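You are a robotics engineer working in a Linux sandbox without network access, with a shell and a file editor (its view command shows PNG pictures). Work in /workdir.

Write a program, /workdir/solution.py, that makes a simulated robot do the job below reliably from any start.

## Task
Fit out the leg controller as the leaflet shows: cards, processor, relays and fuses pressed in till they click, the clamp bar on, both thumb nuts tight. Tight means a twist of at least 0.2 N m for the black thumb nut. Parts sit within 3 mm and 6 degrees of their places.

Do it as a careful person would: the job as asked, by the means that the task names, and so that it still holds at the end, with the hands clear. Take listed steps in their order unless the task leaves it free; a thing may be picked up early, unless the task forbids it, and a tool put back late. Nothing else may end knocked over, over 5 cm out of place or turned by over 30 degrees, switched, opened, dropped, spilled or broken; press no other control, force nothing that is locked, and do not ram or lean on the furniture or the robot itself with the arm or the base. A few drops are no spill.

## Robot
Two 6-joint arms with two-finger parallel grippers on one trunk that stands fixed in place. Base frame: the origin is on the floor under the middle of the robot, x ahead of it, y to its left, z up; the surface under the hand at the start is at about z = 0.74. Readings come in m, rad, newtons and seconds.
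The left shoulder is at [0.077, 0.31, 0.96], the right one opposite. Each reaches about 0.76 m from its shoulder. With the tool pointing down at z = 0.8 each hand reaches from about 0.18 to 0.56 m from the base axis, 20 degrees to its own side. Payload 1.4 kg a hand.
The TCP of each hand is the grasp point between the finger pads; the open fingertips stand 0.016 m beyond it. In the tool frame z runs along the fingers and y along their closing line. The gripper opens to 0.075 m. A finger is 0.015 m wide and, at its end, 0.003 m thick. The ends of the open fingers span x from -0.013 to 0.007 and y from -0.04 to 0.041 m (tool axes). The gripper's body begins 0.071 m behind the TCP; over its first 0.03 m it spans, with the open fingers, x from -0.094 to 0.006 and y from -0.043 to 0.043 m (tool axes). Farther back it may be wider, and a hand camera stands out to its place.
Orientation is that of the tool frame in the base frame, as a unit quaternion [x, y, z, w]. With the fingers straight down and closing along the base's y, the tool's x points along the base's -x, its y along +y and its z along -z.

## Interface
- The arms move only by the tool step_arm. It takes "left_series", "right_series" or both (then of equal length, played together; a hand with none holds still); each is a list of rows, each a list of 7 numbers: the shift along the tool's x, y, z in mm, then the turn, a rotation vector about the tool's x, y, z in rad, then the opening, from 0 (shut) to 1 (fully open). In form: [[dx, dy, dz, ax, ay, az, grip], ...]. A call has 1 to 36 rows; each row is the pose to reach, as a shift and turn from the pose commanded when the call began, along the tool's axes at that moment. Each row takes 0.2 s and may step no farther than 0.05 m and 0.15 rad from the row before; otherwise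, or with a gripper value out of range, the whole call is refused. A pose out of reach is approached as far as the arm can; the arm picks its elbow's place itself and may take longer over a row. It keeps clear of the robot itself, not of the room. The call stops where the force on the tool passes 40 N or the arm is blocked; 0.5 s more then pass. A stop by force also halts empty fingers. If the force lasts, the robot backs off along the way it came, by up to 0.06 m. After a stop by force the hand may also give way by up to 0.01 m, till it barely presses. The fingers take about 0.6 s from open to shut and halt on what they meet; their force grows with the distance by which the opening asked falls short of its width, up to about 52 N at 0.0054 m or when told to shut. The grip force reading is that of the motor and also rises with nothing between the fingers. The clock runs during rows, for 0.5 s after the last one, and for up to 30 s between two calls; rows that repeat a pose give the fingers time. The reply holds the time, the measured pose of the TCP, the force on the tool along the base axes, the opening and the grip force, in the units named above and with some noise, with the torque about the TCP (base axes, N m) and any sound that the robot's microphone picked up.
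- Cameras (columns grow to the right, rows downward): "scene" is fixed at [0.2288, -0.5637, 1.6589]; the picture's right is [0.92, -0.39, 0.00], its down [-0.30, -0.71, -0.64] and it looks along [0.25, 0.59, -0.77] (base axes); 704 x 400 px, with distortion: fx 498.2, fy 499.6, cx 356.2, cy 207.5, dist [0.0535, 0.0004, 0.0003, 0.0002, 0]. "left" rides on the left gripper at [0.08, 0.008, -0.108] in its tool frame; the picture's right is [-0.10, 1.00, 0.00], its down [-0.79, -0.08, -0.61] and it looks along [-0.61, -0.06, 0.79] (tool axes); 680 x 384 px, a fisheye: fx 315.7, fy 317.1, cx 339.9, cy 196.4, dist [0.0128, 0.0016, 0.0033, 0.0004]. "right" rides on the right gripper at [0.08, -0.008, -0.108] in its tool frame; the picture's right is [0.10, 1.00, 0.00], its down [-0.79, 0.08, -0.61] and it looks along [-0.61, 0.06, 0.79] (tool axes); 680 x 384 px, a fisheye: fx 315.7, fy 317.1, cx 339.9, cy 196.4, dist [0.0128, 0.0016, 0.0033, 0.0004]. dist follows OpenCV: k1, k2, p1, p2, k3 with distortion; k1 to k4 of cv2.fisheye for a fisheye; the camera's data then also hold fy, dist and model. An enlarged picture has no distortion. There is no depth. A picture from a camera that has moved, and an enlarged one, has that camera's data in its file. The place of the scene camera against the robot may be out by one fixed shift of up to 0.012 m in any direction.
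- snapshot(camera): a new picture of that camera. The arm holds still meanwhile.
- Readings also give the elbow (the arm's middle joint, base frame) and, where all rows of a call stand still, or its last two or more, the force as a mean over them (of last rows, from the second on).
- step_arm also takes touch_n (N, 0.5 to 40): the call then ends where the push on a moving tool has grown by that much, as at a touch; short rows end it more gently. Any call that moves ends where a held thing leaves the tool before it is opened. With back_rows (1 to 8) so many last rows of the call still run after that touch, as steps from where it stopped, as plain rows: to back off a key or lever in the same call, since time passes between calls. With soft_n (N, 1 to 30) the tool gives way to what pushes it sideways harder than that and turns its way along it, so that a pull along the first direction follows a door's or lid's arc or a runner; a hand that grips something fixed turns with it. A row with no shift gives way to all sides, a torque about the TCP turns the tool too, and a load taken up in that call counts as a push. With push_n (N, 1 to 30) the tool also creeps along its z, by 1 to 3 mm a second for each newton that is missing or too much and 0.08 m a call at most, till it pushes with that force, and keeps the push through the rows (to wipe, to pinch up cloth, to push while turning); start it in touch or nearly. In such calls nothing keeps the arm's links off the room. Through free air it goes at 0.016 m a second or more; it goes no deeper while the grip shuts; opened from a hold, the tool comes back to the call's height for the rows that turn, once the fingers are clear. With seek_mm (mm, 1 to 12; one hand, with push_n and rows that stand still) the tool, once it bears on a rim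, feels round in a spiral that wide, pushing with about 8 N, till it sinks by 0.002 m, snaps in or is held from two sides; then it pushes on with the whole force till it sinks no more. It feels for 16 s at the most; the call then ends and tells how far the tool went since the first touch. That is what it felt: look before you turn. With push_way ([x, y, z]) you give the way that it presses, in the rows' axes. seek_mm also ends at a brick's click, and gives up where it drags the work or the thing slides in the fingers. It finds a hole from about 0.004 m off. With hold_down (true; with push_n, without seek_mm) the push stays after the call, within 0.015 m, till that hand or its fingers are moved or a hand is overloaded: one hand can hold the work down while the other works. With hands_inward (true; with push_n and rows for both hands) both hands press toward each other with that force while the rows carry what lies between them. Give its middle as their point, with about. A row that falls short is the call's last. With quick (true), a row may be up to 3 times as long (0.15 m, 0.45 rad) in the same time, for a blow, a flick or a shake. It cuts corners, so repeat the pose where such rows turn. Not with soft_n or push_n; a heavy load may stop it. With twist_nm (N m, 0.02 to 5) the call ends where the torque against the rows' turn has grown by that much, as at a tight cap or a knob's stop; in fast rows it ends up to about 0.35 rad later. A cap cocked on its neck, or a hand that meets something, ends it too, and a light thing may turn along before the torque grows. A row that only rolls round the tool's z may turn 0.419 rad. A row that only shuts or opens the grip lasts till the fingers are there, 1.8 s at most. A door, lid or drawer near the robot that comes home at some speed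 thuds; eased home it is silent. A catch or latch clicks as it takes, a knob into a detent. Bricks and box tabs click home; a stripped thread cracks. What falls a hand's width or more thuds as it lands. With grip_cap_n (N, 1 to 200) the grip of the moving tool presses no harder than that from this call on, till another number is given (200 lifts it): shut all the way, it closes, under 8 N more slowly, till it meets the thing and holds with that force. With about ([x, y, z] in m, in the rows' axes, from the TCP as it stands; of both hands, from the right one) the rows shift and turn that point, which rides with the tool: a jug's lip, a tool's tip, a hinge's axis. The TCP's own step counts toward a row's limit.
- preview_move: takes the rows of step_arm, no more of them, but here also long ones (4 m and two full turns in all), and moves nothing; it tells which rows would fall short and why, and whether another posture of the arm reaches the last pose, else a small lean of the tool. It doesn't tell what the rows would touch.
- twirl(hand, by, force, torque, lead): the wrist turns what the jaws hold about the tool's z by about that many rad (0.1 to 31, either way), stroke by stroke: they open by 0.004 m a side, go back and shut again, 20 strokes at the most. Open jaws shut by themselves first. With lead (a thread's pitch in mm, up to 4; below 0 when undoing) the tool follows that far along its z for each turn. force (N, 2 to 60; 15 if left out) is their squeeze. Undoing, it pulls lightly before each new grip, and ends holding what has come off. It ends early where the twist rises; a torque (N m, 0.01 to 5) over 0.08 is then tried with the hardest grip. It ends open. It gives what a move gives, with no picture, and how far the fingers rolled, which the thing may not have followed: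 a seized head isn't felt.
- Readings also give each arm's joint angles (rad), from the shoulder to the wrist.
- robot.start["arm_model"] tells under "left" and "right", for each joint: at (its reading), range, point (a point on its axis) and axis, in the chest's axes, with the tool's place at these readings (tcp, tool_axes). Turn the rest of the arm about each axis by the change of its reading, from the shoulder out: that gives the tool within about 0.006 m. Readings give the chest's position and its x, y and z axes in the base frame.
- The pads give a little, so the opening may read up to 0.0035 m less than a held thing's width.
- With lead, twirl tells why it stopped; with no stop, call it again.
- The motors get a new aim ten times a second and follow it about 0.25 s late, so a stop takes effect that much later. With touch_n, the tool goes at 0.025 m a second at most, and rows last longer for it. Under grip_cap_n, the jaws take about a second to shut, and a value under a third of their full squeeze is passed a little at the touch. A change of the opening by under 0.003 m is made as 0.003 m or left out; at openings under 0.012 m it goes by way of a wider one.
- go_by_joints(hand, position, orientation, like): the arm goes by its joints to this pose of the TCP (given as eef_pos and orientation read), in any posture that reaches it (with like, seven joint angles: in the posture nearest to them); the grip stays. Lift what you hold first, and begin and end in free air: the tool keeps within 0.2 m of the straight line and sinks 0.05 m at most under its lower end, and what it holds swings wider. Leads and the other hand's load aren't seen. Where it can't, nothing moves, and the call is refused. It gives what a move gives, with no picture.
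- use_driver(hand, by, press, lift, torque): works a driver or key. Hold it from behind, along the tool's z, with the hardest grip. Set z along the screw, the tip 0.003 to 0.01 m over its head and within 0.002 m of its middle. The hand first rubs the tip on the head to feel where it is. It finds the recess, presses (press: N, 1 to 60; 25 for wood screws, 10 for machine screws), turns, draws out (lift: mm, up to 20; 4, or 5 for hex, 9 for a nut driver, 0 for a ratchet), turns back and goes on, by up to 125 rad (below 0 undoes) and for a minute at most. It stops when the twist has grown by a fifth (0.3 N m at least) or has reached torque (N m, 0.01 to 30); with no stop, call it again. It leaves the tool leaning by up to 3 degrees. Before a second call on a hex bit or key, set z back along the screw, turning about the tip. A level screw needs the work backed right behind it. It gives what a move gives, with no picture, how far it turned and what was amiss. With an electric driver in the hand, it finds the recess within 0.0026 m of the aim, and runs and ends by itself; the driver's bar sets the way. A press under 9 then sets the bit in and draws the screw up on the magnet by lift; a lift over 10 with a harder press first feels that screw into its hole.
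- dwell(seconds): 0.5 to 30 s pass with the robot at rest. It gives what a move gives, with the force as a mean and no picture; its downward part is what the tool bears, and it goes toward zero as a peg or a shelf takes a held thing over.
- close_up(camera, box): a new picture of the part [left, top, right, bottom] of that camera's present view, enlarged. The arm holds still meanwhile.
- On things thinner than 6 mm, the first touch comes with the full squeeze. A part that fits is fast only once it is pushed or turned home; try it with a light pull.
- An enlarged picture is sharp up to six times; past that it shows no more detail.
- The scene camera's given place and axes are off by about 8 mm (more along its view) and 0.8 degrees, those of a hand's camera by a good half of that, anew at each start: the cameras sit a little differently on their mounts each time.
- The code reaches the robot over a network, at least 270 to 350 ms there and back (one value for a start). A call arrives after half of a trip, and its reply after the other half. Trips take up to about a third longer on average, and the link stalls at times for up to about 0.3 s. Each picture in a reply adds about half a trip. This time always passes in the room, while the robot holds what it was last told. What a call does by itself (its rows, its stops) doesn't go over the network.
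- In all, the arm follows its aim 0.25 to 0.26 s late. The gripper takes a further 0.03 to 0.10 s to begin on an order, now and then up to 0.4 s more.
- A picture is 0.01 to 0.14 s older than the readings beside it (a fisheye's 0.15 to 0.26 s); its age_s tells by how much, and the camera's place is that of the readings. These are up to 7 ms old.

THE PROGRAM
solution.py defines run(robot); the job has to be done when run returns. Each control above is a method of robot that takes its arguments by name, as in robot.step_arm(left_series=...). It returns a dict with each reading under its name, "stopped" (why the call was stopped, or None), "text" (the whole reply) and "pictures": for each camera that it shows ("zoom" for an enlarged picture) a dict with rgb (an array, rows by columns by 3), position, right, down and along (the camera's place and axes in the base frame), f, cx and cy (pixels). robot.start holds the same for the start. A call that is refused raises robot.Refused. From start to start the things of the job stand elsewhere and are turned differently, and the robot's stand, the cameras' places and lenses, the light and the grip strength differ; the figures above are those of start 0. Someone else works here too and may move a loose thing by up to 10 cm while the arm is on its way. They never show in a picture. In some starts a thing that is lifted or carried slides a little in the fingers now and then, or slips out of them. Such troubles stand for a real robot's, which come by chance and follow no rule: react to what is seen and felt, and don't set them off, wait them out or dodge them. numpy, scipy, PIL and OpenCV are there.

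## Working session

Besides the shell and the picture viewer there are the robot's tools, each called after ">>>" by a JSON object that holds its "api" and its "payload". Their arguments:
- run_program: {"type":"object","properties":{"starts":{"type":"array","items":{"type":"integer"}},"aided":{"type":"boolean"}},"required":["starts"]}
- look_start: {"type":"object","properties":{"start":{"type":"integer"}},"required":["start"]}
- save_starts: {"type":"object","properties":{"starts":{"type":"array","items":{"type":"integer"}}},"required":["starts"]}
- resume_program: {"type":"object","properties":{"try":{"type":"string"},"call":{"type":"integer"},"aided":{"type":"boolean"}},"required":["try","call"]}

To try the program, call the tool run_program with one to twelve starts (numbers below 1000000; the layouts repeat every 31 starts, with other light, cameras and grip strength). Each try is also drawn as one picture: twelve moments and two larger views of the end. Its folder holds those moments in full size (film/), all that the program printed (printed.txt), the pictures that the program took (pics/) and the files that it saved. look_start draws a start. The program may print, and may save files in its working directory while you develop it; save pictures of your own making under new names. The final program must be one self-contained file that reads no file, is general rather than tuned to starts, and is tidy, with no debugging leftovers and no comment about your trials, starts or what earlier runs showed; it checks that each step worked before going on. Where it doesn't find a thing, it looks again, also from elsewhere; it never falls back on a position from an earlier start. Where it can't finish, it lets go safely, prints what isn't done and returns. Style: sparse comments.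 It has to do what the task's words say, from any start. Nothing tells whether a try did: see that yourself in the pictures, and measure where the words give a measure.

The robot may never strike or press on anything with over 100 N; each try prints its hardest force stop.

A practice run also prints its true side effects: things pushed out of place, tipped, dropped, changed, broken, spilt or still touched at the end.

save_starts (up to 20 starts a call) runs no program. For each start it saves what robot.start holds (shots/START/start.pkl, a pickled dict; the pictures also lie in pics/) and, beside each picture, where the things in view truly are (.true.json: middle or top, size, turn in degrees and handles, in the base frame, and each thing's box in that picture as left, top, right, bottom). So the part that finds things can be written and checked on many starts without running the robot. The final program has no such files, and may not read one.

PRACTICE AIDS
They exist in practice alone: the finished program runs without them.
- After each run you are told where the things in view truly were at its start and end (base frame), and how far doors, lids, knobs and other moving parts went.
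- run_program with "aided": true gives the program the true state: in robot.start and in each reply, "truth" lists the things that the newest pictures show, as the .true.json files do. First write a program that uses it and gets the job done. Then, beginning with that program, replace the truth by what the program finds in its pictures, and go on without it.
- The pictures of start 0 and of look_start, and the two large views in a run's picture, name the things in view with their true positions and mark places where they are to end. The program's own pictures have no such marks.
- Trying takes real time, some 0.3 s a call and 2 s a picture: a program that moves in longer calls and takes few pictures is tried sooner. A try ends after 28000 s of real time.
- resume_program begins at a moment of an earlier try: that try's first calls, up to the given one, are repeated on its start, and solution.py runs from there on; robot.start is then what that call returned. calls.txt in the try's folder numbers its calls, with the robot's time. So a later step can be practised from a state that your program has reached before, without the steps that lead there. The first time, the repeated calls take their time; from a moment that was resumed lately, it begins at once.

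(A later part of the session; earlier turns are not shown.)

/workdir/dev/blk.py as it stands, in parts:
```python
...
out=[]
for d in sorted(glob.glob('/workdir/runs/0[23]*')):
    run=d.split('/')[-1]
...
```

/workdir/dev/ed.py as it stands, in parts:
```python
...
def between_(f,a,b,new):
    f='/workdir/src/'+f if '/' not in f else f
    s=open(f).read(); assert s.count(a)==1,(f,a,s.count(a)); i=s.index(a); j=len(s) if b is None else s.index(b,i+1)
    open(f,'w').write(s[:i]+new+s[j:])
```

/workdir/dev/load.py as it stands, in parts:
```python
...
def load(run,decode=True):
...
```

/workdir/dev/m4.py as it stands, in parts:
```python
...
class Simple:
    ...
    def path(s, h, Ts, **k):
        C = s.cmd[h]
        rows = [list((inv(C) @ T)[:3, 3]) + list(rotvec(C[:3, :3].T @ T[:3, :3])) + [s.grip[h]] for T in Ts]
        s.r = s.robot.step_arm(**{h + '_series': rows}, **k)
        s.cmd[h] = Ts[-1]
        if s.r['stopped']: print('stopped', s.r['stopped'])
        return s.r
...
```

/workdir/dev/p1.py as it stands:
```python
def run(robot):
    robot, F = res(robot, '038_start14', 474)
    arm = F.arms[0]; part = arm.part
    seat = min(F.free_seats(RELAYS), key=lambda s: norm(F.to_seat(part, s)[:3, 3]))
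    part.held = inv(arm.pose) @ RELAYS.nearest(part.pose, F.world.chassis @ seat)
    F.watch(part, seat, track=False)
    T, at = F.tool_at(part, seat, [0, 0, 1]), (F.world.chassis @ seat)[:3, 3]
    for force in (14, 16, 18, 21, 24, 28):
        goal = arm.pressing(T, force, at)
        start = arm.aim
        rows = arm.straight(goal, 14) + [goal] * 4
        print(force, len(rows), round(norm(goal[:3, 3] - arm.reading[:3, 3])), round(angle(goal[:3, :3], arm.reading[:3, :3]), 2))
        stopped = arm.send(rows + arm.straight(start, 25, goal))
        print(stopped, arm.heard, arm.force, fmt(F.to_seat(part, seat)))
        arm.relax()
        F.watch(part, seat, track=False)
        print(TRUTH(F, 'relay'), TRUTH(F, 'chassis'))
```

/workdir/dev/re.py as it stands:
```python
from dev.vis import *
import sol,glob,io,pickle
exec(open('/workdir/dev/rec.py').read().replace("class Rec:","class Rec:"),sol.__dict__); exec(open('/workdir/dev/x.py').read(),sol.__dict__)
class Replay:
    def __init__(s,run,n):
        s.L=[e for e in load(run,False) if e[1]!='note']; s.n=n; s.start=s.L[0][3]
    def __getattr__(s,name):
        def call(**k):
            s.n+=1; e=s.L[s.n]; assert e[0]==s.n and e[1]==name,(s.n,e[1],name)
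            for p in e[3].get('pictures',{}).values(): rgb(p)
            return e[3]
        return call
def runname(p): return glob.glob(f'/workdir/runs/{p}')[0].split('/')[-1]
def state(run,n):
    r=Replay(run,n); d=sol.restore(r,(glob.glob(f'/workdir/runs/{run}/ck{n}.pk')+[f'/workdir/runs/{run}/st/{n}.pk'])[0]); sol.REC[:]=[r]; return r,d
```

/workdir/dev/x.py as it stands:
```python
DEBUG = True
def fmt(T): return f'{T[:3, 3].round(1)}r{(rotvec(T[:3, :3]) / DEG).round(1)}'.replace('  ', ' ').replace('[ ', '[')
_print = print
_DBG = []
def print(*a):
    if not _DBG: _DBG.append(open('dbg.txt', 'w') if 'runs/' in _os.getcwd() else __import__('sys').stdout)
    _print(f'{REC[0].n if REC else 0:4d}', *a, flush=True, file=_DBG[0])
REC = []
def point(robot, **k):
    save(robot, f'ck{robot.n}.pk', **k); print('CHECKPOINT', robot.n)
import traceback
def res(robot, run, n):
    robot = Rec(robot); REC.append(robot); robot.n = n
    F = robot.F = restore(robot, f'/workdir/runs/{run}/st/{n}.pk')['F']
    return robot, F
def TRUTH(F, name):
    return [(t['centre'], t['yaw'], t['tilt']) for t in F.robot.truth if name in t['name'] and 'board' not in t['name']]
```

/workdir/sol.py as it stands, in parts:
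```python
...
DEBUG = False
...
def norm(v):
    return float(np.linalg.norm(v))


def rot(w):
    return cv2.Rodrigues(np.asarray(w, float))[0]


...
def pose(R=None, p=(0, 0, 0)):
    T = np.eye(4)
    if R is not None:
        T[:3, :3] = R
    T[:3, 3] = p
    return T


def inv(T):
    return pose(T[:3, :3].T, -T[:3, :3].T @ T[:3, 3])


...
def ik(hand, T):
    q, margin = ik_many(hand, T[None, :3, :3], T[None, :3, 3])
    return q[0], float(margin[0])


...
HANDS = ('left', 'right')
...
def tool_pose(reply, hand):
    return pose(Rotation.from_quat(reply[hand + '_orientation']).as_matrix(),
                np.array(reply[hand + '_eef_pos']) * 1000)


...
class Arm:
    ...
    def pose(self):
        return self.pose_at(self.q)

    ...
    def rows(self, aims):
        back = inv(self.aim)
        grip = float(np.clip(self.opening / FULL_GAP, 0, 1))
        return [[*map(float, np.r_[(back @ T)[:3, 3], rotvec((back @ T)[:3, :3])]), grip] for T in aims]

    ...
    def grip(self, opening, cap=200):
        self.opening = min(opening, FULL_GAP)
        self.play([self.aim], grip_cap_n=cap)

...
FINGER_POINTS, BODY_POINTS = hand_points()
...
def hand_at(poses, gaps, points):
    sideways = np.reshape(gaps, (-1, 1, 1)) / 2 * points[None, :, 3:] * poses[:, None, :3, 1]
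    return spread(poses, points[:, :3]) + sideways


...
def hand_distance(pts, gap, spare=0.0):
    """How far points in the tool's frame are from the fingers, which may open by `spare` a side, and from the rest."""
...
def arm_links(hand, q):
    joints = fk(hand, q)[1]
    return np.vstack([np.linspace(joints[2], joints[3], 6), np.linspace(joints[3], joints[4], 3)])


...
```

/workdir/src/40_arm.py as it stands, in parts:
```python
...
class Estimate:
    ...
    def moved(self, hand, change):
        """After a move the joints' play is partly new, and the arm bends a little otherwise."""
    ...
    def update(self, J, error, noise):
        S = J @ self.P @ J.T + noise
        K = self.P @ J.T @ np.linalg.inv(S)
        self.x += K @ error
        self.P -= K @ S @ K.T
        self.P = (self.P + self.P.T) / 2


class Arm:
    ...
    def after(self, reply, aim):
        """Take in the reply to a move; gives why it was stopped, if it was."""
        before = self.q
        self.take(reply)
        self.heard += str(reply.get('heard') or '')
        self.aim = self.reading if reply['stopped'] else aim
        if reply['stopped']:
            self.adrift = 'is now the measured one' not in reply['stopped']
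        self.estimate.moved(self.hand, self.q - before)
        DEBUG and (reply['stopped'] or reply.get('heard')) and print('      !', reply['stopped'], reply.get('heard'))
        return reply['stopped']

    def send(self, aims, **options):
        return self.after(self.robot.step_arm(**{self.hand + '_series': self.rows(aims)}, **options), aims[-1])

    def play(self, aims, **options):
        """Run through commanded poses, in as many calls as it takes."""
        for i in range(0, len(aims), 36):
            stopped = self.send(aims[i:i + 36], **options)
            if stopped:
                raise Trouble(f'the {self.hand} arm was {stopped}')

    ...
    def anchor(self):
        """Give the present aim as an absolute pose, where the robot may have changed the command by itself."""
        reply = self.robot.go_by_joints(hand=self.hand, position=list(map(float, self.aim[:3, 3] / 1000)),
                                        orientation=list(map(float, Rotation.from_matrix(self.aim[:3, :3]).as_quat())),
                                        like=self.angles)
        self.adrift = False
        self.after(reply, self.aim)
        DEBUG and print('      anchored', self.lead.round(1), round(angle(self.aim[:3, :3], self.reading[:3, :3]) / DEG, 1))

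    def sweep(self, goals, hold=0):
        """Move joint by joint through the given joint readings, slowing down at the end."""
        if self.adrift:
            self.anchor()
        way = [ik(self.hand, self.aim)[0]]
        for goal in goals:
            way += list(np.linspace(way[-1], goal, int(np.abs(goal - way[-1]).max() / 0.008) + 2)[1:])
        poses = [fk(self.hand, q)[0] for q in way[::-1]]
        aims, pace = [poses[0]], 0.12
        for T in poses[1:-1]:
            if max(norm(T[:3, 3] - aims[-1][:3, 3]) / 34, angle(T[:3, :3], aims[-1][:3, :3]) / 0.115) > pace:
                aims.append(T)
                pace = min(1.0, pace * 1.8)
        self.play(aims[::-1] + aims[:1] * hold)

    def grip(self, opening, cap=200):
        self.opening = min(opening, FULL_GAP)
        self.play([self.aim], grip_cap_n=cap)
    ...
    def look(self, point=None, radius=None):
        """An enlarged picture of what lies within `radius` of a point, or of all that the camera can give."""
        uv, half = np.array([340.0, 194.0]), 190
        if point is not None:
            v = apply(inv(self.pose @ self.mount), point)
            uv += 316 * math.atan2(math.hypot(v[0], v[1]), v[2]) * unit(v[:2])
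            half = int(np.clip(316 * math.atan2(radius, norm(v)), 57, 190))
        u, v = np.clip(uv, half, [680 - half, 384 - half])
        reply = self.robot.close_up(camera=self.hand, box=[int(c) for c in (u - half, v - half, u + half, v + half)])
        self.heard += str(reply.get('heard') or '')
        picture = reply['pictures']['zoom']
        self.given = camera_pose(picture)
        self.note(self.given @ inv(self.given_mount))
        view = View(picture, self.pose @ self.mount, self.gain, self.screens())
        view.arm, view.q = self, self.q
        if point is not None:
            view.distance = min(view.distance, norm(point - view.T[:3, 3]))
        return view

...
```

```bash
cd /workdir && export OMP_NUM_THREADS=1 OPENBLAS_NUM_THREADS=1; head -32 /tmp/s.txt | cut -c1-110; sed -n 33,50p /tmp/s.txt | cut -c1-70
```

```text
3 6 [ 250. -472. 1017.] lead [0.1 0.1 0. ] [0 0 0 0 0 0] [0.09, -0.06, 0.05] 75
5 20 [421. -70. 984.] lead [ 0.7  2.2 -0.6] [ 5  6 -5 -3 -7  0] [-2.28, -2.27, -0.91] 75
7 9 [ 405. -114.  946.] lead [ 0.1 -0.9  0.6] [-4  0 -3  5  5 -3] [-1.37, -0.33, -0.42] 75
9 10 [ 545. -115.  938.] lead [ 2.6 -0.6 -1.3] [-3  8 -7 -5 -4  0] [-3.81, -2.19, -0.87] 75
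11 11 [ 554. -278.  937.] lead [-0.  -2.6  3.2] [-5 -2 -7  7 -2  6] [0.09, -0.08, -0.31] 75
13 10 [ 420. -263.  944.] lead [-1.3 -0.1  2.1] [ 3 -1 -5 12 -4  6] [2.54, 0.64, 0.71] 75
15 11 [ 426. -446.  944.] lead [-0.1 -1.2 -0.3] [-3 -1  3 -4  1 -3] [-2.43, 0.62, -0.83] 75
17 10 [ 558. -451.  935.] lead [ 1.6  0.8 -0.7] [  2   8 -12   4   1   1] [-1.23, -0.05, -0.3] 75
19 15 [ 271. -451.  980.] lead [-0.7  0.9  0.2] [ 0 -3  2  2  2  6] [1.9, 0.3, 1.3] 75
130 16 [ 407. -164.  934.] lead [ 1.9  3.  -0.8] [  6  10 -11   1   3  13] [-1.64, -0.45, 0.05] 52
132 4 [ 407. -158.  925.] lead [-0.1  3.  -2. ] [ 5  8  0 -2  6 12] [1.4, -0.9, 1.1] 52
133 4 [ 402. -150.  912.] lead [1.3 2.9 0.1] [  3  10 -11   4  10   5] [1.1, -0.4, 0.8] 52
134 6 [ 401. -144.  906.] lead [ 0.3  2.6 -2.8] [ 4 14 -6  1  7  6] [0.9, -0.6, 0.0] 52
135 2 [ 401. -144.  906.] lead [-0.2  2.3 -4.7] [ 4 18 -4 -1  6  6] [-0.5, -0.6, 0.7] 52
137 4 [ 401. -143.  906.] lead [ -1.1   4.2 -10.3] [  9  22  12 -23   7  11] [0.1, 0.4, 0.2] 52
138 5 [ 401. -143.  906.] lead [ -2.6   7.4 -20. ] [ 18  29  41 -63   7  26] [0.2, -0.1, 1.9] 52
139 1 [ 401. -143.  906.] lead [ -2.5   7.4 -20. ] [ 18  30  41 -63   7  26] [-0.22, -0.32, 0.7] 52
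140 10 [ 411. -171.  975.] lead [ -1.9   5.  -19.1] [ 14   4  69 -71  -2  17] [-3.7, 0.4, -0.8] 52
142 4 [ 412. -175.  990.] lead [ -1.3   4.7 -15.2] [ 12  -2  65 -62   1  15] [4.4, 1.0, 0.7] 52
144 13 [ 274. -456.  996.] lead [ -4.1   5.8 -16.2] [ 15 -23  91 -64  -9  17] [2.5, -1.8, 1.3] 52
147 21 [ 493. -176.  900.] lead [ -2.7   7.  -19.6] [ 14  13  58 -88   9  34] [-3.49, 0.9, 0.33] 52
149 4 [ 490. -166.  888.] lead [ -1.8   6.8 -15.8] [ 14   5  57 -92  10  41] [-5.5, 1.5, 0.7] 52
150 4 [ 490. -157.  882.] lead [ -2.3   7.4 -15.1] [  15   -2   69 -108   11   50] [1.8, -0.3, -0.4] 52
151 4 [ 488. -146.  875.] lead [ -2.5   6.7 -15.1] [ 14   7  53 -93   7  39] [6.3, -3.0, -2.6] 52
152 6 [ 486. -138.  867.] lead [ -1.5   7.  -14.8] [ 15  13  42 -90   9  38] [1.2, -0.4, -0.4] 52
154 4 [ 486. -132.  864.] lead [ -1.9   7.5 -15.6] [ 16  20  35 -82  10  37] [2.1, -0.5, -0.9] 52
155 4 [ 486. -124.  861.] lead [ -2.3   6.6 -17.3] [ 14  26  30 -77   9  34] [1.6, 0.4, -1.1] 52
156 7 [ 486. -118.  857.] lead [ -3.1   6.8 -19. ] [ 15  35  24 -69  10  32] [0.9, -0.3, 0.2] 52
157 3 [ 486. -117.  856.] lead [ -2.8   6.  -20. ] [ 13  30  32 -82   4  37] [-0.2, -0.1, 0.4] 52
158 2 [ 486. -117.  856.] lead [ -2.7   5.2 -20.4] [ 12  27  36 -85  -1  41] [5.7, -2.1, -1.3] 52
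159 1 [ 486. -117.  855.] lead [ -2.7   5.5 -19.8] [ 13  27  32 -81  -1  38] [-0.56, -0.16, 0.5] 43
163 1 [ 485. -117.  855.] lead [ -2.5   5.3 -19.6] [ 12  28  30 -78  -1  37] [0.72, -0.32, 0.2] 43
165 36 [470.  15. 870.] lead [ -2.2   6.1 -21.2] [ 16  56  10 -83 -13 
166 3 [470.  14. 870.] lead [ -2.3   6.3 -21.3] [ 16  57  11 -84 -13  
179 1 [470.  14. 869.] lead [ -1.8   6.5 -20.2] [ 17  54   9 -81 -15  
180 10 [472. -43. 900.] lead [  0.6   4.9 -13.9] [  11   32   27 -100 
181 23 [ 274. -456.  995.] lead [ -4.    5.9 -15.1] [ 13 -23  86 -61  
186 24 [ 335. -173.  921.] lead [ -2.7   7.  -18.5] [ 22  31  44 -92  
188 4 [ 331. -167.  914.] lead [ -2.1   7.4 -18.4] [ 24  32  43 -97  1
189 4 [ 330. -160.  907.] lead [ -2.    7.8 -18.4] [ 26  36  40 -99  1
190 4 [ 328. -152.  899.] lead [ -2.1   7.5 -18.3] [ 26  39  34 -96   
191 4 [ 327. -146.  892.] lead [ -3.2   7.9 -18.5] [  27   37   40 -10
192 6 [ 323. -139.  883.] lead [ -2.5   7.7 -17.7] [  26   43   35 -10
194 4 [ 321. -134.  879.] lead [ -2.9   8.1 -17.6] [  27   45   32 -10
195 4 [ 320. -127.  876.] lead [ -3.2   7.2 -18.5] [  25   46   35 -10
196 6 [ 318. -122.  871.] lead [ -2.7   7.3 -19.1] [  26   52   31 -11
197 2 [ 318. -122.  870.] lead [ -2.    7.3 -18.5] [  26   50   29 -11
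198 1 [ 319. -122.  869.] lead [ -2.3   7.3 -18.2] [  26   48   29 -10
202 1 [ 319. -122.  869.] lead [ -2.4   7.1 -18.1] [  25   47   30 -10
204 15 [467.   4. 884.] lead [ -1.7   7.4 -18.3] [ 16  53   2 -91  -4 
```

```bash
cd /workdir && export OMP_NUM_THREADS=1 OPENBLAS_NUM_THREADS=1; python3 -m dev.tx 038_start0 right 134 135 137 138 | cut -c1-600; cat > /tmp/a.py <<'E'
import sys; sys.path.insert(0,'/workdir')
from dev.re import *
import re as _re, collections
C=collections.defaultdict(list); K=collections.Counter()
for d in sorted(glob.glob('/workdir/runs/0[23]*')):
    run=d.split('/')[-1]
    try: L=[e for e in load(run,False) if e[1]!='note']
    except Exception: continue
    for n,name,k,r in L[1:]:
        if name=='close_up': continue
        K.update(r.keys())
        for l in r['text'].split('\n'):
            if not l.startswith(('left_','right_','chest','clock','left joints','right joints','stops so far','heard')):
                C[_re.sub(r'-?[\d.]+','#',l).replace('left','H').replace('right','H')[:230]].append((run[:3]+run[9:],n))
for t,v in C.items(): print(len(v),v[:3],t)
print(K)
E
python3 /tmp/a.py | cut -c1-700
```

```text
134 step_arm [ 1.72  1.67 10.87 -0.    0.   -0.    0.69] q [0.145, 0.574, 0.0, 1.524, 1.169, 1.138, 1.117] tq [-0.05, 0.02, -0.04]
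    right joints allow a turn about the tool's z of: [0.873, -3.316]
135 step_arm [-0.72 -0.68  1.67  0.    0.    0.    0.69] q [0.145, 0.574, 0.0, 1.524, 1.169, 1.138, 1.117] tq [-0.05, 0.02, 0.01]
    right joints allow a turn about the tool's z of: [0.873, -3.316]
137 step_arm [-0.54 -0.14  6.01  0.   -0.    0.    0.69] q [0.145, 0.574, 0.0, 1.524, 1.169, 1.138, 1.117] tq [-0.04, 0.05, 0.01]
    right hand out of reach, approached as far as the arm can: row 2 (row 2: the arm would meet the other arm; short by 0.004 m and 0.0 rad) | right joints allow a turn about the tool's z of: [0.873, -3.316]
138 step_arm [-1.11 -0.17 10.33  0.   -0.    0.    0.69] q [0.145, 0.574, 0.0, 1.524, 1.169, 1.138, 1.119] tq [-0.02, 0.02, 0.06]
    right hand out of reach, approached as far as the arm can: row 2 (row 2: the arm would meet the other arm; short by 0.005 m and 0.0 rad) | right joints allow a turn about the tool's z of: [0.873, -3.316]
7 [('0200', 135), ('03814', 496), ('03814', 518)] stopped in row # (H hand): the arm was blocked (hand on something outside); the commanded pose is now the measured one
2 [('0200', 158), ('03114', 713)] stopped in row # (H hand): the force on the tool passed its limit at # N (the readings are from after the stop); the commanded pose is now the measured one
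5 [('0210', 256), ('0318', 749), ('03814', 477)] stopped in row # (H hand): the arm was blocked; the commanded pose is now the measured one
184 [('0230', 196), ('0260', 58), ('02614', 64)] the H tool went since the first touch: [#, #, #]
42 [('0230', 196), ('03114', 97), ('03114', 511)] stopped in row # (H hand): it sank and bears again, or is held from two sides; the commanded pose is now the measured one
104 [('0280', 59), ('0280', 73), ('0280', 85)] stopped in row # (H hand): the force on the tool changed by as much as was asked; the commanded pose now lies on the row's line, as far along as the tool got
5 [('0300', 98), ('0300', 100), ('0300', 102)] fingers rolled: #
5 [('0300', 98), ('0300', 100), ('0300', 102)] strokes: #
2 [('0300', 102), ('0300', 104)] stopped: the grip shut on nothing
1 [('0300', 106)] stopped: the jaws are shut, and hold nothing
25 [('0310', 129), ('0310', 130), ('0310', 145)] H hand out of reach, approached as far as the arm can: row # (row #: the arm would meet the other arm; short by # m and # rad)
8 [('0310', 151), ('0310', 167), ('0310', 183)] H hand out of reach, approached as far as the arm can: row # (row #: joint # at its end (# is at the shoulder); short by # m and # rad)
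20 [('0318', 474), ('0340', 236), ('0340', 284)] stopped in row # (H hand): the held thing H the tool; the commanded pose is now the measured one
3 [('0319', 61), ('03214', 386), ('03914', 476)] H hand out of reach, approached as far as the arm can: row # (row #: the arm can't take that pose from this posture; short by # m and # rad)
Counter({'stopped': 9970, 'text': 9970, 'clock': 9970, 'left_eef_pos': 9970, 'left_orientation': 9970, 'left_contact_force': 9970, 'left_wrist_torque': 9970, 'left_finger_gap': 9970, 'left_grasp_force': 9970, 'left_joint angles': 9970, 'left_elbow': 9970, 'right_eef_pos': 9970, 'right_orientation': 9970, 'right_contact_force': 9970, 'right_wrist_torque': 9970, 'right_finger_gap': 9970, 'right_grasp_force': 9970, 'right_joint angles': 9970, 'right_elbow': 9970, 'chest position': 9970, 'chest axes': 9970, 'pictures': 9970, 'truth': 9893, "left joints allow a turn about the tool's z of": 5860, 'left_mean force': 4169, 'right_mean force': 4169, "right joints allow a turn about the tool's z of": 
```

```bash
cd /workdir && export OMP_NUM_THREADS=1 OPENBLAS_NUM_THREADS=1; cat > /tmp/a.py <<'E'
import sys; sys.path.insert(0,'/workdir')
from dev.re import *
from sol import *
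def row(r): return pose(rot(np.array(r[3:6])),r[:3])
for d in sorted(glob.glob('/workdir/runs/03[1-8]*')):
    run=d.split('/')[-1]
    try: L=[e for e in load(run,False) if e[1]!='note']
    except Exception: continue
    last={}; t=0
    for n,name,k,r in L:
        if name=='close_up': continue
        for l in r.get('text','').split('\n'):
            if 'out of reach' in l:
                h=l.split()[0]; rows=k.get(h+'_series'); M=inv(last[h])@tool_pose(r,h)
                print(run[:3],run[9:],n,h,len(rows),'dt',round(r['clock']-t,1),'asked',round(norm(rows[-1][:3])),'went',round(norm(M[:3,3])),l[l.index('can:')+5:][:110].replace('the arm ',''),(np.array(r['left_eef_pos'])*1000).round(),(np.array(r['right_eef_pos'])*1000).round())
        for h in HANDS: last[h]=tool_pose(r,h)
        t=r['clock']
E
python3 /tmp/a.py | cut -c6-200
```

```text
031 0 129 right 7 dt 1.8 asked 13 went 7 row 5 (row 5: would meet the other arm; short by 0.004 m and 0.0 rad) [ 388. -115.  883.] [ 402. -143.  905.]
031 0 130 right 3 dt 1.2 asked 4 went 0 row 2 (row 2: would meet the other arm; short by 0.005 m and 0.0 rad) [ 388. -115.  883.] [ 402. -143.  905.]
031 0 145 right 6 dt 1.6 asked 12 went 3 row 3 (row 3: would meet the other arm; short by 0.003 m and 0.0 rad) [ 387. -114.  880.] [ 401. -142.  904.]
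031 0 146 right 4 dt 1.2 asked 6 went 0 row 2 (row 2: would meet the other arm; short by 0.004 m and 0.0 rad) [ 387. -114.  880.] [ 401. -142.  904.]
031 0 151 right 4 dt 1.4 asked 23 went 11 row 2 (row 2: joint 4 at its end (1 is at the shoulder); short by 0.005 m and 0.0 rad) [ 388. -112.  879.] [ 414. -184.  981.]
031 0 161 right 7 dt 1.7 asked 13 went 5 row 4 (row 4: would meet the other arm; short by 0.004 m and 0.0 rad) [ 386. -114.  879.] [ 399. -142.  903.]
031 0 162 right 4 dt 1.4 asked 6 went 0 row 2 (row 2: would meet the other arm; short by 0.004 m and 0.0 rad) [ 386. -114.  879.] [ 399. -142.  903.]
031 0 167 right 5 dt 1.6 asked 24 went 14 row 3 (row 3: joint 4 at its end (1 is at the shoulder); short by 0.005 m and 0.0 rad) [ 387. -112.  878.] [ 413. -187.  983.]
031 0 177 right 7 dt 1.9 asked 13 went 6 row 5 (row 5: would meet the other arm; short by 0.005 m and 0.0 rad) [ 386. -113.  879.] [ 398. -142.  901.]
031 0 178 right 4 dt 1.2 asked 5 went 0 row 2 (row 2: would meet the other arm; short by 0.004 m and 0.0 rad) [ 386. -113.  879.] [ 398. -142.  901.]
031 0 183 right 5 dt 1.8 asked 27 went 16 row 4 (row 4: joint 4 at its end (1 is at the shoulder); short by 0.009 m and 0.0 rad) [ 387. -112.  879.] [ 410. -192.  984.]
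031 0 194 right 6 dt 1.6 asked 11 went 3 row 3 (row 3: would meet the other arm; short by 0.004 m and 0.0 rad) [ 387. -114.  880.] [ 399. -142.  904.]
031 0 195 right 4 dt 1.3 asked 6 went 0 row 2 (row 2: would meet the other arm; short by 0.004 m and 0.0 rad) [ 387. -114.  880.] [ 399. -142.  904.]
031 0 200 right 5 dt 1.6 asked 32 went 14 row 3 (row 3: joint 4 at its end (1 is at the shoulder); short by 0.008 m and 0.0 rad) [ 388. -113.  880.] [ 411. -195.  989.]
031 0 211 right 6 dt 1.7 asked 11 went 4 row 4 (row 4: would meet the other arm; short by 0.005 m and 0.0 rad) [ 387. -114.  880.] [ 400. -141.  904.]
031 0 212 right 4 dt 1.3 asked 6 went 0 row 2 (row 2: would meet the other arm; short by 0.004 m and 0.0 rad) [ 387. -114.  880.] [ 399. -141.  904.]
031 0 217 right 5 dt 1.6 asked 29 went 13 row 3 (row 3: joint 4 at its end (1 is at the shoulder); short by 0.009 m and 0.0 rad) [ 389. -112.  880.] [ 412. -189.  986.]
031 0 227 right 7 dt 1.8 asked 13 went 6 row 4 (row 4: would meet the other arm; short by 0.003 m and 0.0 rad) [ 387. -114.  880.] [ 400. -141.  902.]
031 0 228 right 4 dt 1.4 asked 5 went 0 row 3 (row 3: would meet the other arm; short by 0.005 m and 0.0 rad) [ 387. -114.  880.] [ 400. -141.  902.]
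031 0 244 right 7 dt 1.5 asked 13 went 4 row 3 (row 3: would meet the other arm; short by 0.003 m and 0.0 rad) [ 387. -113.  879.] [ 399. -142.  904.]
031 0 245 right 4 dt 1.3 asked 7 went 0 row 2 (row 2: would meet the other arm; short by 0.004 m and 0.0 rad) [ 387. -113.  879.] [ 399. -142.  904.]
031 0 250 right 7 dt 1.5 asked 42 went 4 row 2 (row 2: joint 4 at its end (1 is at the shoulder); short by 0.01 m and 0.0 rad) [ 388. -112.  879.] [ 412. -188.  991.]
031 0 260 right 5 dt 1.7 asked 9 went 3 row 4 (row 4: would meet the other arm; short by 0.005 m and 0.0 rad) [ 387. -114.  879.] [ 400. -141.  902.]
031 0 261 right 3 dt 1.3 asked 5 went 0 row 2 (row 2: would meet the other arm; short by 0.005 m and 0.0 rad) [ 387. -114.  879.] [ 400. -141.  902.]
031 0 276 right 6 dt 1.7 asked 11 went 2 row 3 (row 3: would meet the other arm; short by 0.003 m and 0.0 rad) [ 387. -114.  879.] [ 400. -142.  903.]
031 0 277 right 4 dt 1.2 asked 6 went 0 row 2 (row 2: would meet the other arm; short by 0.004 m and 0.0 rad) [ 387. -114.  879.] [ 400. -142.  903.]
031 0 282 right 5 dt 1.6 asked 27 went 11 row 3 (row 3: joint 4 at its end (1 is at the shoulder); short by 0.009 m and 0.0 rad) [ 388. -112.  878.] [ 411. -187.  984.]
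031 0 292 right 6 dt 1.7 asked 12 went 4 row 4 (row 4: would meet the other arm; short by 0.005 m and 0.0 rad) [ 386. -114.  878.] [ 400. -142.  901.]
031 0 293 right 4 dt 1.4 asked 6 went 0 row 2 (row 2: would meet the other arm; short by 0.004 m and 0.0 rad) [ 386. -114.  878.] [ 399. -142.  901.]
031 0 309 right 6 dt 1.2 asked 12 went 1 row 2 (row 2: would meet the other arm; short by 0.004 m and 0.0 rad) [ 387. -113.  878.] [ 399. -142.  904.]
031 14 476 left 4 dt 1.2 asked 8 went 3 row 2 (row 2: joint 4 at its end (1 is at the shoulder); short by 0.004 m and 0.017 rad) [323. -90. 848.] [ 321. -119.  850.]
031 9 61 left 2 dt 17.0 asked 0 went 8 row 2 (row 2: can't take that pose from this posture; short by 0.0 m and 0.0 rad) [562. 111. 793.] [ 271. -450.  981.]
032 14 386 left 2 dt 1.1 asked 4 went 0 row 1 (row 1: can't take that pose from this posture; short by 0.003 m and 0.052 rad) [578.  98. 812.] [ 273. -448.  977.]
038 0 137 right 4 dt 2.2 asked 6 went 0 row 2 (row 2: would meet the other arm; short by 0.004 m and 0.0 rad) [ 388. -117.  882.] [ 401. -143.  906.]
038 0 138 right 5 dt 1.3 asked 10 went 0 row 2 (row 2: would meet the other arm; short by 0.005 m and 0.0 rad) [ 388. -117.  882.] [ 401. -143.  906.]
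```

```bash
cd /workdir && export OMP_NUM_THREADS=1 OPENBLAS_NUM_THREADS=1; cat > /tmp/a.py <<'E'
import sys; sys.path.insert(0,'/workdir')
from dev.re import *
from sol import *
def parts(pts,gap):
    x, y, z = pts[..., 0], np.abs(pts[..., 1]), pts[..., 2]
    f,b=hand_distance(pts,gap); return f,b
def report(r):
    T={h:tool_pose(r,h) for h in HANDS}; g={h:r[h+'_finger_gap']*1000 for h in HANDS}; out=[]
    best=[]
    for a,b in (HANDS,HANDS[::-1]):
        for nm,P in (('fin',FINGER_POINTS),('body',BODY_POINTS)):
            pts=hand_at((inv(T[b])@T[a])[None],g[a],P)[0]; f,bd=hand_distance(pts,g[b])
            for n2,dd in (('fin',f),('body',bd)):
                i=dd.argmin(); best.append((round(dd[i]),a[0]+nm,P[i,:3].round().astype(int).tolist(),n2,pts[i].round().astype(int).tolist()))
    q={h:ik(h,T[h])[0] for h in HANDS}
    links=np.linalg.norm(arm_links('left',q['left'])[:,None]-arm_links('right',q['right']),axis=2).min()
    nb=[b for b in best if not (b[1][1:]=='fin' and b[3]=='fin')]
    return round(links),min(b[0] for b in best if b not in nb),sorted(nb)[:2]
L=[e for e in load('038_start0',False) if e[1]!='note']
print('STOP',*report(L[138][3]))
for run in ('038_start0','038_start8','038_start14','038_start9'):
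    L=[e for e in load(run,False) if e[1]!='note']; rows=[]
    for n,name,k,r in L[1:]:
        if name=='step_arm' and 'grip_cap_n' in k and norm(np.array(r['left_eef_pos'])-r['right_eef_pos'])<0.07 and any(v[0][6]==0 for a,v in k.items() if 'series' in a): rows.append((n,report(r)))
    for n,x in sorted(rows,key=lambda x:x[1][2][0][0])[:3]: print(run,n,*x)
E
python3 /tmp/a.py | cut -c6-220
```

```text
STOP 245 8 [(17, 'lbody', [6, 16, -30], 'fin', [24, 17, -11]), (24, 'rbody', [6, 16, -30], 'body', [30, 64, -30])]
038_start0 836 206 7 [(1, 'rbody', [80, -22, -92], 'body', [-56, 49, -80]), (2, 'lbody', [-51, 48, -80], 'body', [79, -18, -90])]
038_start0 159 321 -1 [(12, 'rbody', [6, 0, -38], 'fin', [13, -11, 28]), (18, 'lfin', [6, 0, 16], 'body', [24, -18, -39])]
038_start0 778 252 -2 [(14, 'rbody', [-71, 22, -46], 'body', [18, -60, -40]), (18, 'lbody', [6, -16, -30], 'fin', [-53, 24, -9])]
038_start8 331 281 4 [(9, 'rbody', [6, 0, -30], 'fin', [-18, -23, 13]), (27, 'lfin', [-25, -9, -15], 'body', [31, 29, -27])]
038_start8 465 296 -2 [(12, 'lbody', [6, -16, -30], 'fin', [-42, 35, -6]), (14, 'rbody', [-20, 0, -30], 'fin', [15, -33, 7])]
038_start8 187 264 -2 [(16, 'rbody', [6, 16, -30], 'fin', [-39, -20, 4]), (17, 'lbody', [-57, -19, -38], 'body', [13, 65, -42])]
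038_start14 249 257 3 [(1, 'lbody', [-94, -21, -80], 'body', [99, -18, -91]), (1, 'rbody', [98, -22, -92], 'body', [-95, -24, -79])]
038_start14 719 256 5 [(5, 'lbody', [6, 0, -30], 'fin', [11, 26, 3]), (14, 'lbody', [98, 0, -92], 'body', [-34, 62, -92])]
038_start14 268 332 -1 [(12, 'lbody', [-33, 0, -30], 'fin', [15, 35, 26]), (27, 'rbody', [6, 0, -30], 'fin', [-9, -24, 43])]
038_start9 317 316 3 [(20, 'lbody', [6, 0, -30], 'fin', [26, 25, 32]), (24, 'rbody', [-20, 0, -30], 'fin', [29, 36, 29])]
038_start9 492 276 0 [(21, 'lbody', [6, -16, -30], 'fin', [25, -47, -14]), (23, 'rbody', [6, 0, -30], 'fin', [29, -26, 33])]
038_start9 374 271 4 [(22, 'lbody', [6, 16, -30], 'fin', [27, 45, -2]), (33, 'rfin', [-16, 12, -22], 'body', [38, -7, -21])]
```

```bash
cd /workdir && export OMP_NUM_THREADS=1 OPENBLAS_NUM_THREADS=1; python3 - <<'E'
import sys; sys.path.insert(0,'/workdir')
from dev.ed import *
between_('src/40_arm.py',"        self.aim = self.reading if reply['stopped'] else aim","    def send(",'''        stopped = reply['stopped'] or ('stopped short' if 'hand out of reach' in reply['text'] else None)
        self.aim = self.reading if stopped else aim
        if stopped:
            self.adrift = 'is now the measured one' not in stopped
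        self.estimate.moved(self.hand, self.q - before)
        DEBUG and (stopped or reply.get('heard')) and print('      !', stopped, reply.get('heard'))
        return stopped

''')
between_('src/40_arm.py',"        reply = self.robot.go_by_joints(","        DEBUG and print('      anchored'",'''        position, orientation = self.aim[:3, 3] / 1000, Rotation.from_matrix(self.aim[:3, :3]).as_quat()
        try:
            reply = self.robot.go_by_joints(hand=self.hand, position=position.tolist(),
                                            orientation=orientation.tolist(), like=self.angles)
            self.adrift = False
            self.after(reply, self.aim)
        except self.robot.Refused:
            self.adrift = True
''')
sub('src/40_arm.py',"""        self.play(aims[::-1] + aims[:1] * hold)
""","""        self.play(aims[::-1] + aims[:1] * hold)
        if self.adrift or norm(self.lead) > 14:
            self.anchor()
""")
E
cat dev/rec.py | head -40; W=200 dev/lg 038_start0 1170 1240 | head -40; python3 -m dev.sag 038_start0 left 1195 1208| cut -c6-;python3 -m dev.sag 038_start0 right 1195 1208| cut -c6-
```

```text
import pickle as _pk, time as _time, os as _os
np.set_printoptions(precision=2, suppress=True, linewidth=170)
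class Rec:
    def __init__(s, robot, pics=True):
        s.robot = robot; s.start = robot.start; s.Refused = robot.Refused
        s.f = open('log.pk', 'wb'); s.n = 0; s.pics = pics; s.F = None; s.truth = []
        s.put('start', {}, robot.start)
    def put(s, name, k, r):
        r = dict(r)
        P = {}
        for c, p in (r.get('pictures') or {}).items():
            p = dict(p)
            rgb = p.pop('rgb')
            if s.pics: p['png'] = cv2.imencode('.jpg', rgb[..., ::-1], [cv2.IMWRITE_JPEG_QUALITY, 98, cv2.IMWRITE_JPEG_SAMPLING_FACTOR, cv2.IMWRITE_JPEG_SAMPLING_FACTOR_444])[1]
            P[c] = p
        r['pictures'] = P
        _pk.dump((s.n, name, k, r), s.f); s.f.flush()
    def note(s, k, **r):
        _pk.dump((s.n, 'note', k, r), s.f); s.f.flush()
    def __getattr__(s, name):
        fn = getattr(s.robot, name)
        def call(**k):
            if name == 'close_up' and s.F is not None:
                _os.makedirs('st', exist_ok=True); save(s, f'st/{s.n}.pk', F=s.F)
            r = fn(**k); s.n += 1
            s.truth = r.get('truth') or s.truth
            s.put(name, k, r)
            return r
        return call
def rpose(r, h):
    return pose(Rotation.from_quat(r[h + '_orientation']).as_matrix(), np.array(r[h + '_eef_pos']) * 1000)
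def _named():
    out = {}
    for k, v in list(globals().items()):
        if isinstance(v, dict) and k.isupper():
            out.update({f'{k}:{j}': w for j, w in v.items() if type(w).__name__ in ('Model', 'Kind')})
        elif isinstance(v, list) and k == 'FUSE_KINDS':
            out.update({f'{k}:{j}': w for j, w in enumerate(v)})
        elif type(v).__name__ in ('Model', 'Kind') or (isinstance(v, type) and v.__module__ == Rec.__module__): out[k] = v
    return out
1186 twists 0.02 [-0.01 0. 0.02 0. 0.02 0.02 0.02 0.02 0.02 0.1 0.08 0.11 0.16 0.22 0.26 0.34 0.4 ]
1190 nut [0.1 0.1 1.6]r[-0.2 0.1 0. ]
1190 time thumb nut 1407 105
1194 inspect thumb nut 0.4 0.34 [642.2 346.8 738.4]r[2.5 -3.8 37.3] 3 [-0. 0.5 -2.3]
1194 plan thumb nut 4.2 ('left', '[-2.2 1.3 20.4]r[39. 145.5 -10.4]', 25.4, '[638.7 345.2 760.8]r[-8.3 146.7 6.8]')
1204 miss [-4.9 0.2 0. ]
1204 TROUBLE Trouble the fingers did not get round the thumb nut 
1212 inspect thumb nut 0.42 0.35 [641.8 348.5 737.9]r[-5.1 -2.9 161. ] 2 [-0.6 2. -2.7]
1212 plan thumb nut 9.9 ('left', '[3.7 1. 22.7]r[168.8 22.2 -45.2]', 25.4, '[636.4 348.3 762.9]r[5.6 146.1 0.6]')
1222 miss [-5.7 -0.3 1.3]
1222 TROUBLE Trouble the fingers did not get round the thumb nut 
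1230 inspect thumb nut 0.42 0.3 [641.5 347.9 738.5]r[-1.5 -3.1 76. ] 1 [-0.2 -0.6 -2. ]
1230 plan thumb nut 6.8 ('left', '[-0.8 3.2 21.7]r[93.9 122.4 -25.2]', 25.4, '[637.1 347.6 761.9]r[-1.1 146.9 1.2]')
1195 15 [649. 337. 820.] lead [-0.8 -0.5 -3.6] [ 1  5  2 -3 -6  5] [-0.46, 0.18, 0.37] 31
1197 3 [647. 337. 810.] lead [-0.8 -0.2 -2.3] [ 1  4  0  0 -5  3] [-4.3, 0.0, 0.2] 31
1198 3 [647. 337. 803.] lead [-2.   0.2 -4. ] [ 1  1 13 -9 -5  5] [-1.4, 0.1, 0.2] 31
1199 6 [644. 338. 792.] lead [-2.1  0.6 -3.7] [  3   0  14 -11  -6   6] [0.8, 0.1, -0.3] 31
1201 4 [642. 338. 785.] lead [-1.   1.1 -3.8] [ 3  6  4 -6 -5  6] [0.8, -1.0, -0.1] 31
1202 4 [644. 339. 779.] lead [-1.8  1.9 -5.3] [  4   6   8 -10  -1   1] [4.8, -0.3, -0.9] 31
1203 7 [646. 342. 774.] lead [-5.3  1.3 -8.8] [ 3 11  6  5 -1 -2] [1.3, -0.3, 1.6] 31
1204 4 [647. 342. 773.] lead [ -8.4   0.8 -10.8] [ 3 15 -3 29 -1 -4] [0.9, -0.5, 1.3] 31
1205 3 [648. 342. 774.] lead [-1.   0.5 -0.6] [ 1 -2  5 -1  0 -1] [5.3, 0.4, -1.3] 31
1206 9 [645. 340. 806.] lead [ 2.  -0.   7.5] [  0 -11  -5   6   1  -2] [0.1, 0.0, -0.9] 31
1207 2 [646. 339. 807.] lead [1.8 0.2 6.6] [ -1 -10  -3   3   4  -4] [0.16, 0.13, -0.9] 31
1208 2 [ 272. -450.  979.] lead [ 1.5 -0.1  0.2] [ 3  2 -3 -2 -2  5] [-2.9, 1.5, -1.6] 37
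```

```bash
cd /workdir && export OMP_NUM_THREADS=1 OPENBLAS_NUM_THREADS=1; python3 -m dev.tr 038_start0 1191 1204 left nut | grep pic | cut -c1-200; grep -e sight runs/038_start0/dbg.txt | awk '$1>1194 && $1<1240'; cat dev/hv.py | head -30; python3 -m dev.hv 038_start0:1194 038_start0:1200 038_start0:1218 038_start0:1236
```

```text
1192 pic [('black thumb nut', [0.646, 0.341, 0.747], -87.0, 0), ('black thumb nut', [0.364, 0.033, 0.825], 151.0, 0)]
1194 pic [('black thumb nut', [0.646, 0.341, 0.747], -87.0, 0), ('black thumb nut', [0.364, 0.033, 0.825], 151.0, 0)]
1196 pic [('black thumb nut', [0.646, 0.341, 0.747], -87.0, 0), ('black thumb nut', [0.364, 0.033, 0.825], 151.0, 0)]
1200 pic [('black thumb nut', [0.646, 0.341, 0.747], -87.0, 0), ('black thumb nut', [0.364, 0.033, 0.825], 151.0, 0)]
1196     sight 0.82 37 0.92 118 [-2.9  2.3 -0.7] 0.1
1200     sight 0.91 15 0.51 16 [-0.3 -0.6 -0.2] 0.0
1214     sight 0.91 31 0.9 104 [-2.7  1.  -0.7] 0.1
1218     sight 0.93 15 0.74 15 [-0.4  0.2 -0.2] 0.0
1232     sight 0.87 33 0.94 118 [-2.4  1.5 -0.8] 0.0
1236     sight 0.88 14 0.72 11 [-0.4 -0.3 -0.2] 0.0
# python3 -m dev.hv RUN:call ... : held part drawn on the picture of that call (state just before it)
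from dev.re import *
ims=[]
for a in sys.argv[1:]:
    run,n=a.split(':'); n=int(n); run=runname(run+'*') if '_' not in run else run
    r,d=state(run,n-1); F=d['F']; k=r.L[n][2]; arm=F.arms[HANDS.index(k['camera'])]
    view=F.look(arm)
    held=[a.part for a in F.arms if a.part]
    part=held[0] if held else min(F.world.parts,key=lambda p:norm(p.centre-arm.pose[:3,3]))
    others=F.surroundings(part,arm)
    im=draw(view,[(part.model,part.pose)],others,a)
    ims.append(cv2.resize(im,(520,520),interpolation=cv2.INTER_AREA))
mont(ims,'/workdir/tmp/a.png',min(3,len(ims)))
```

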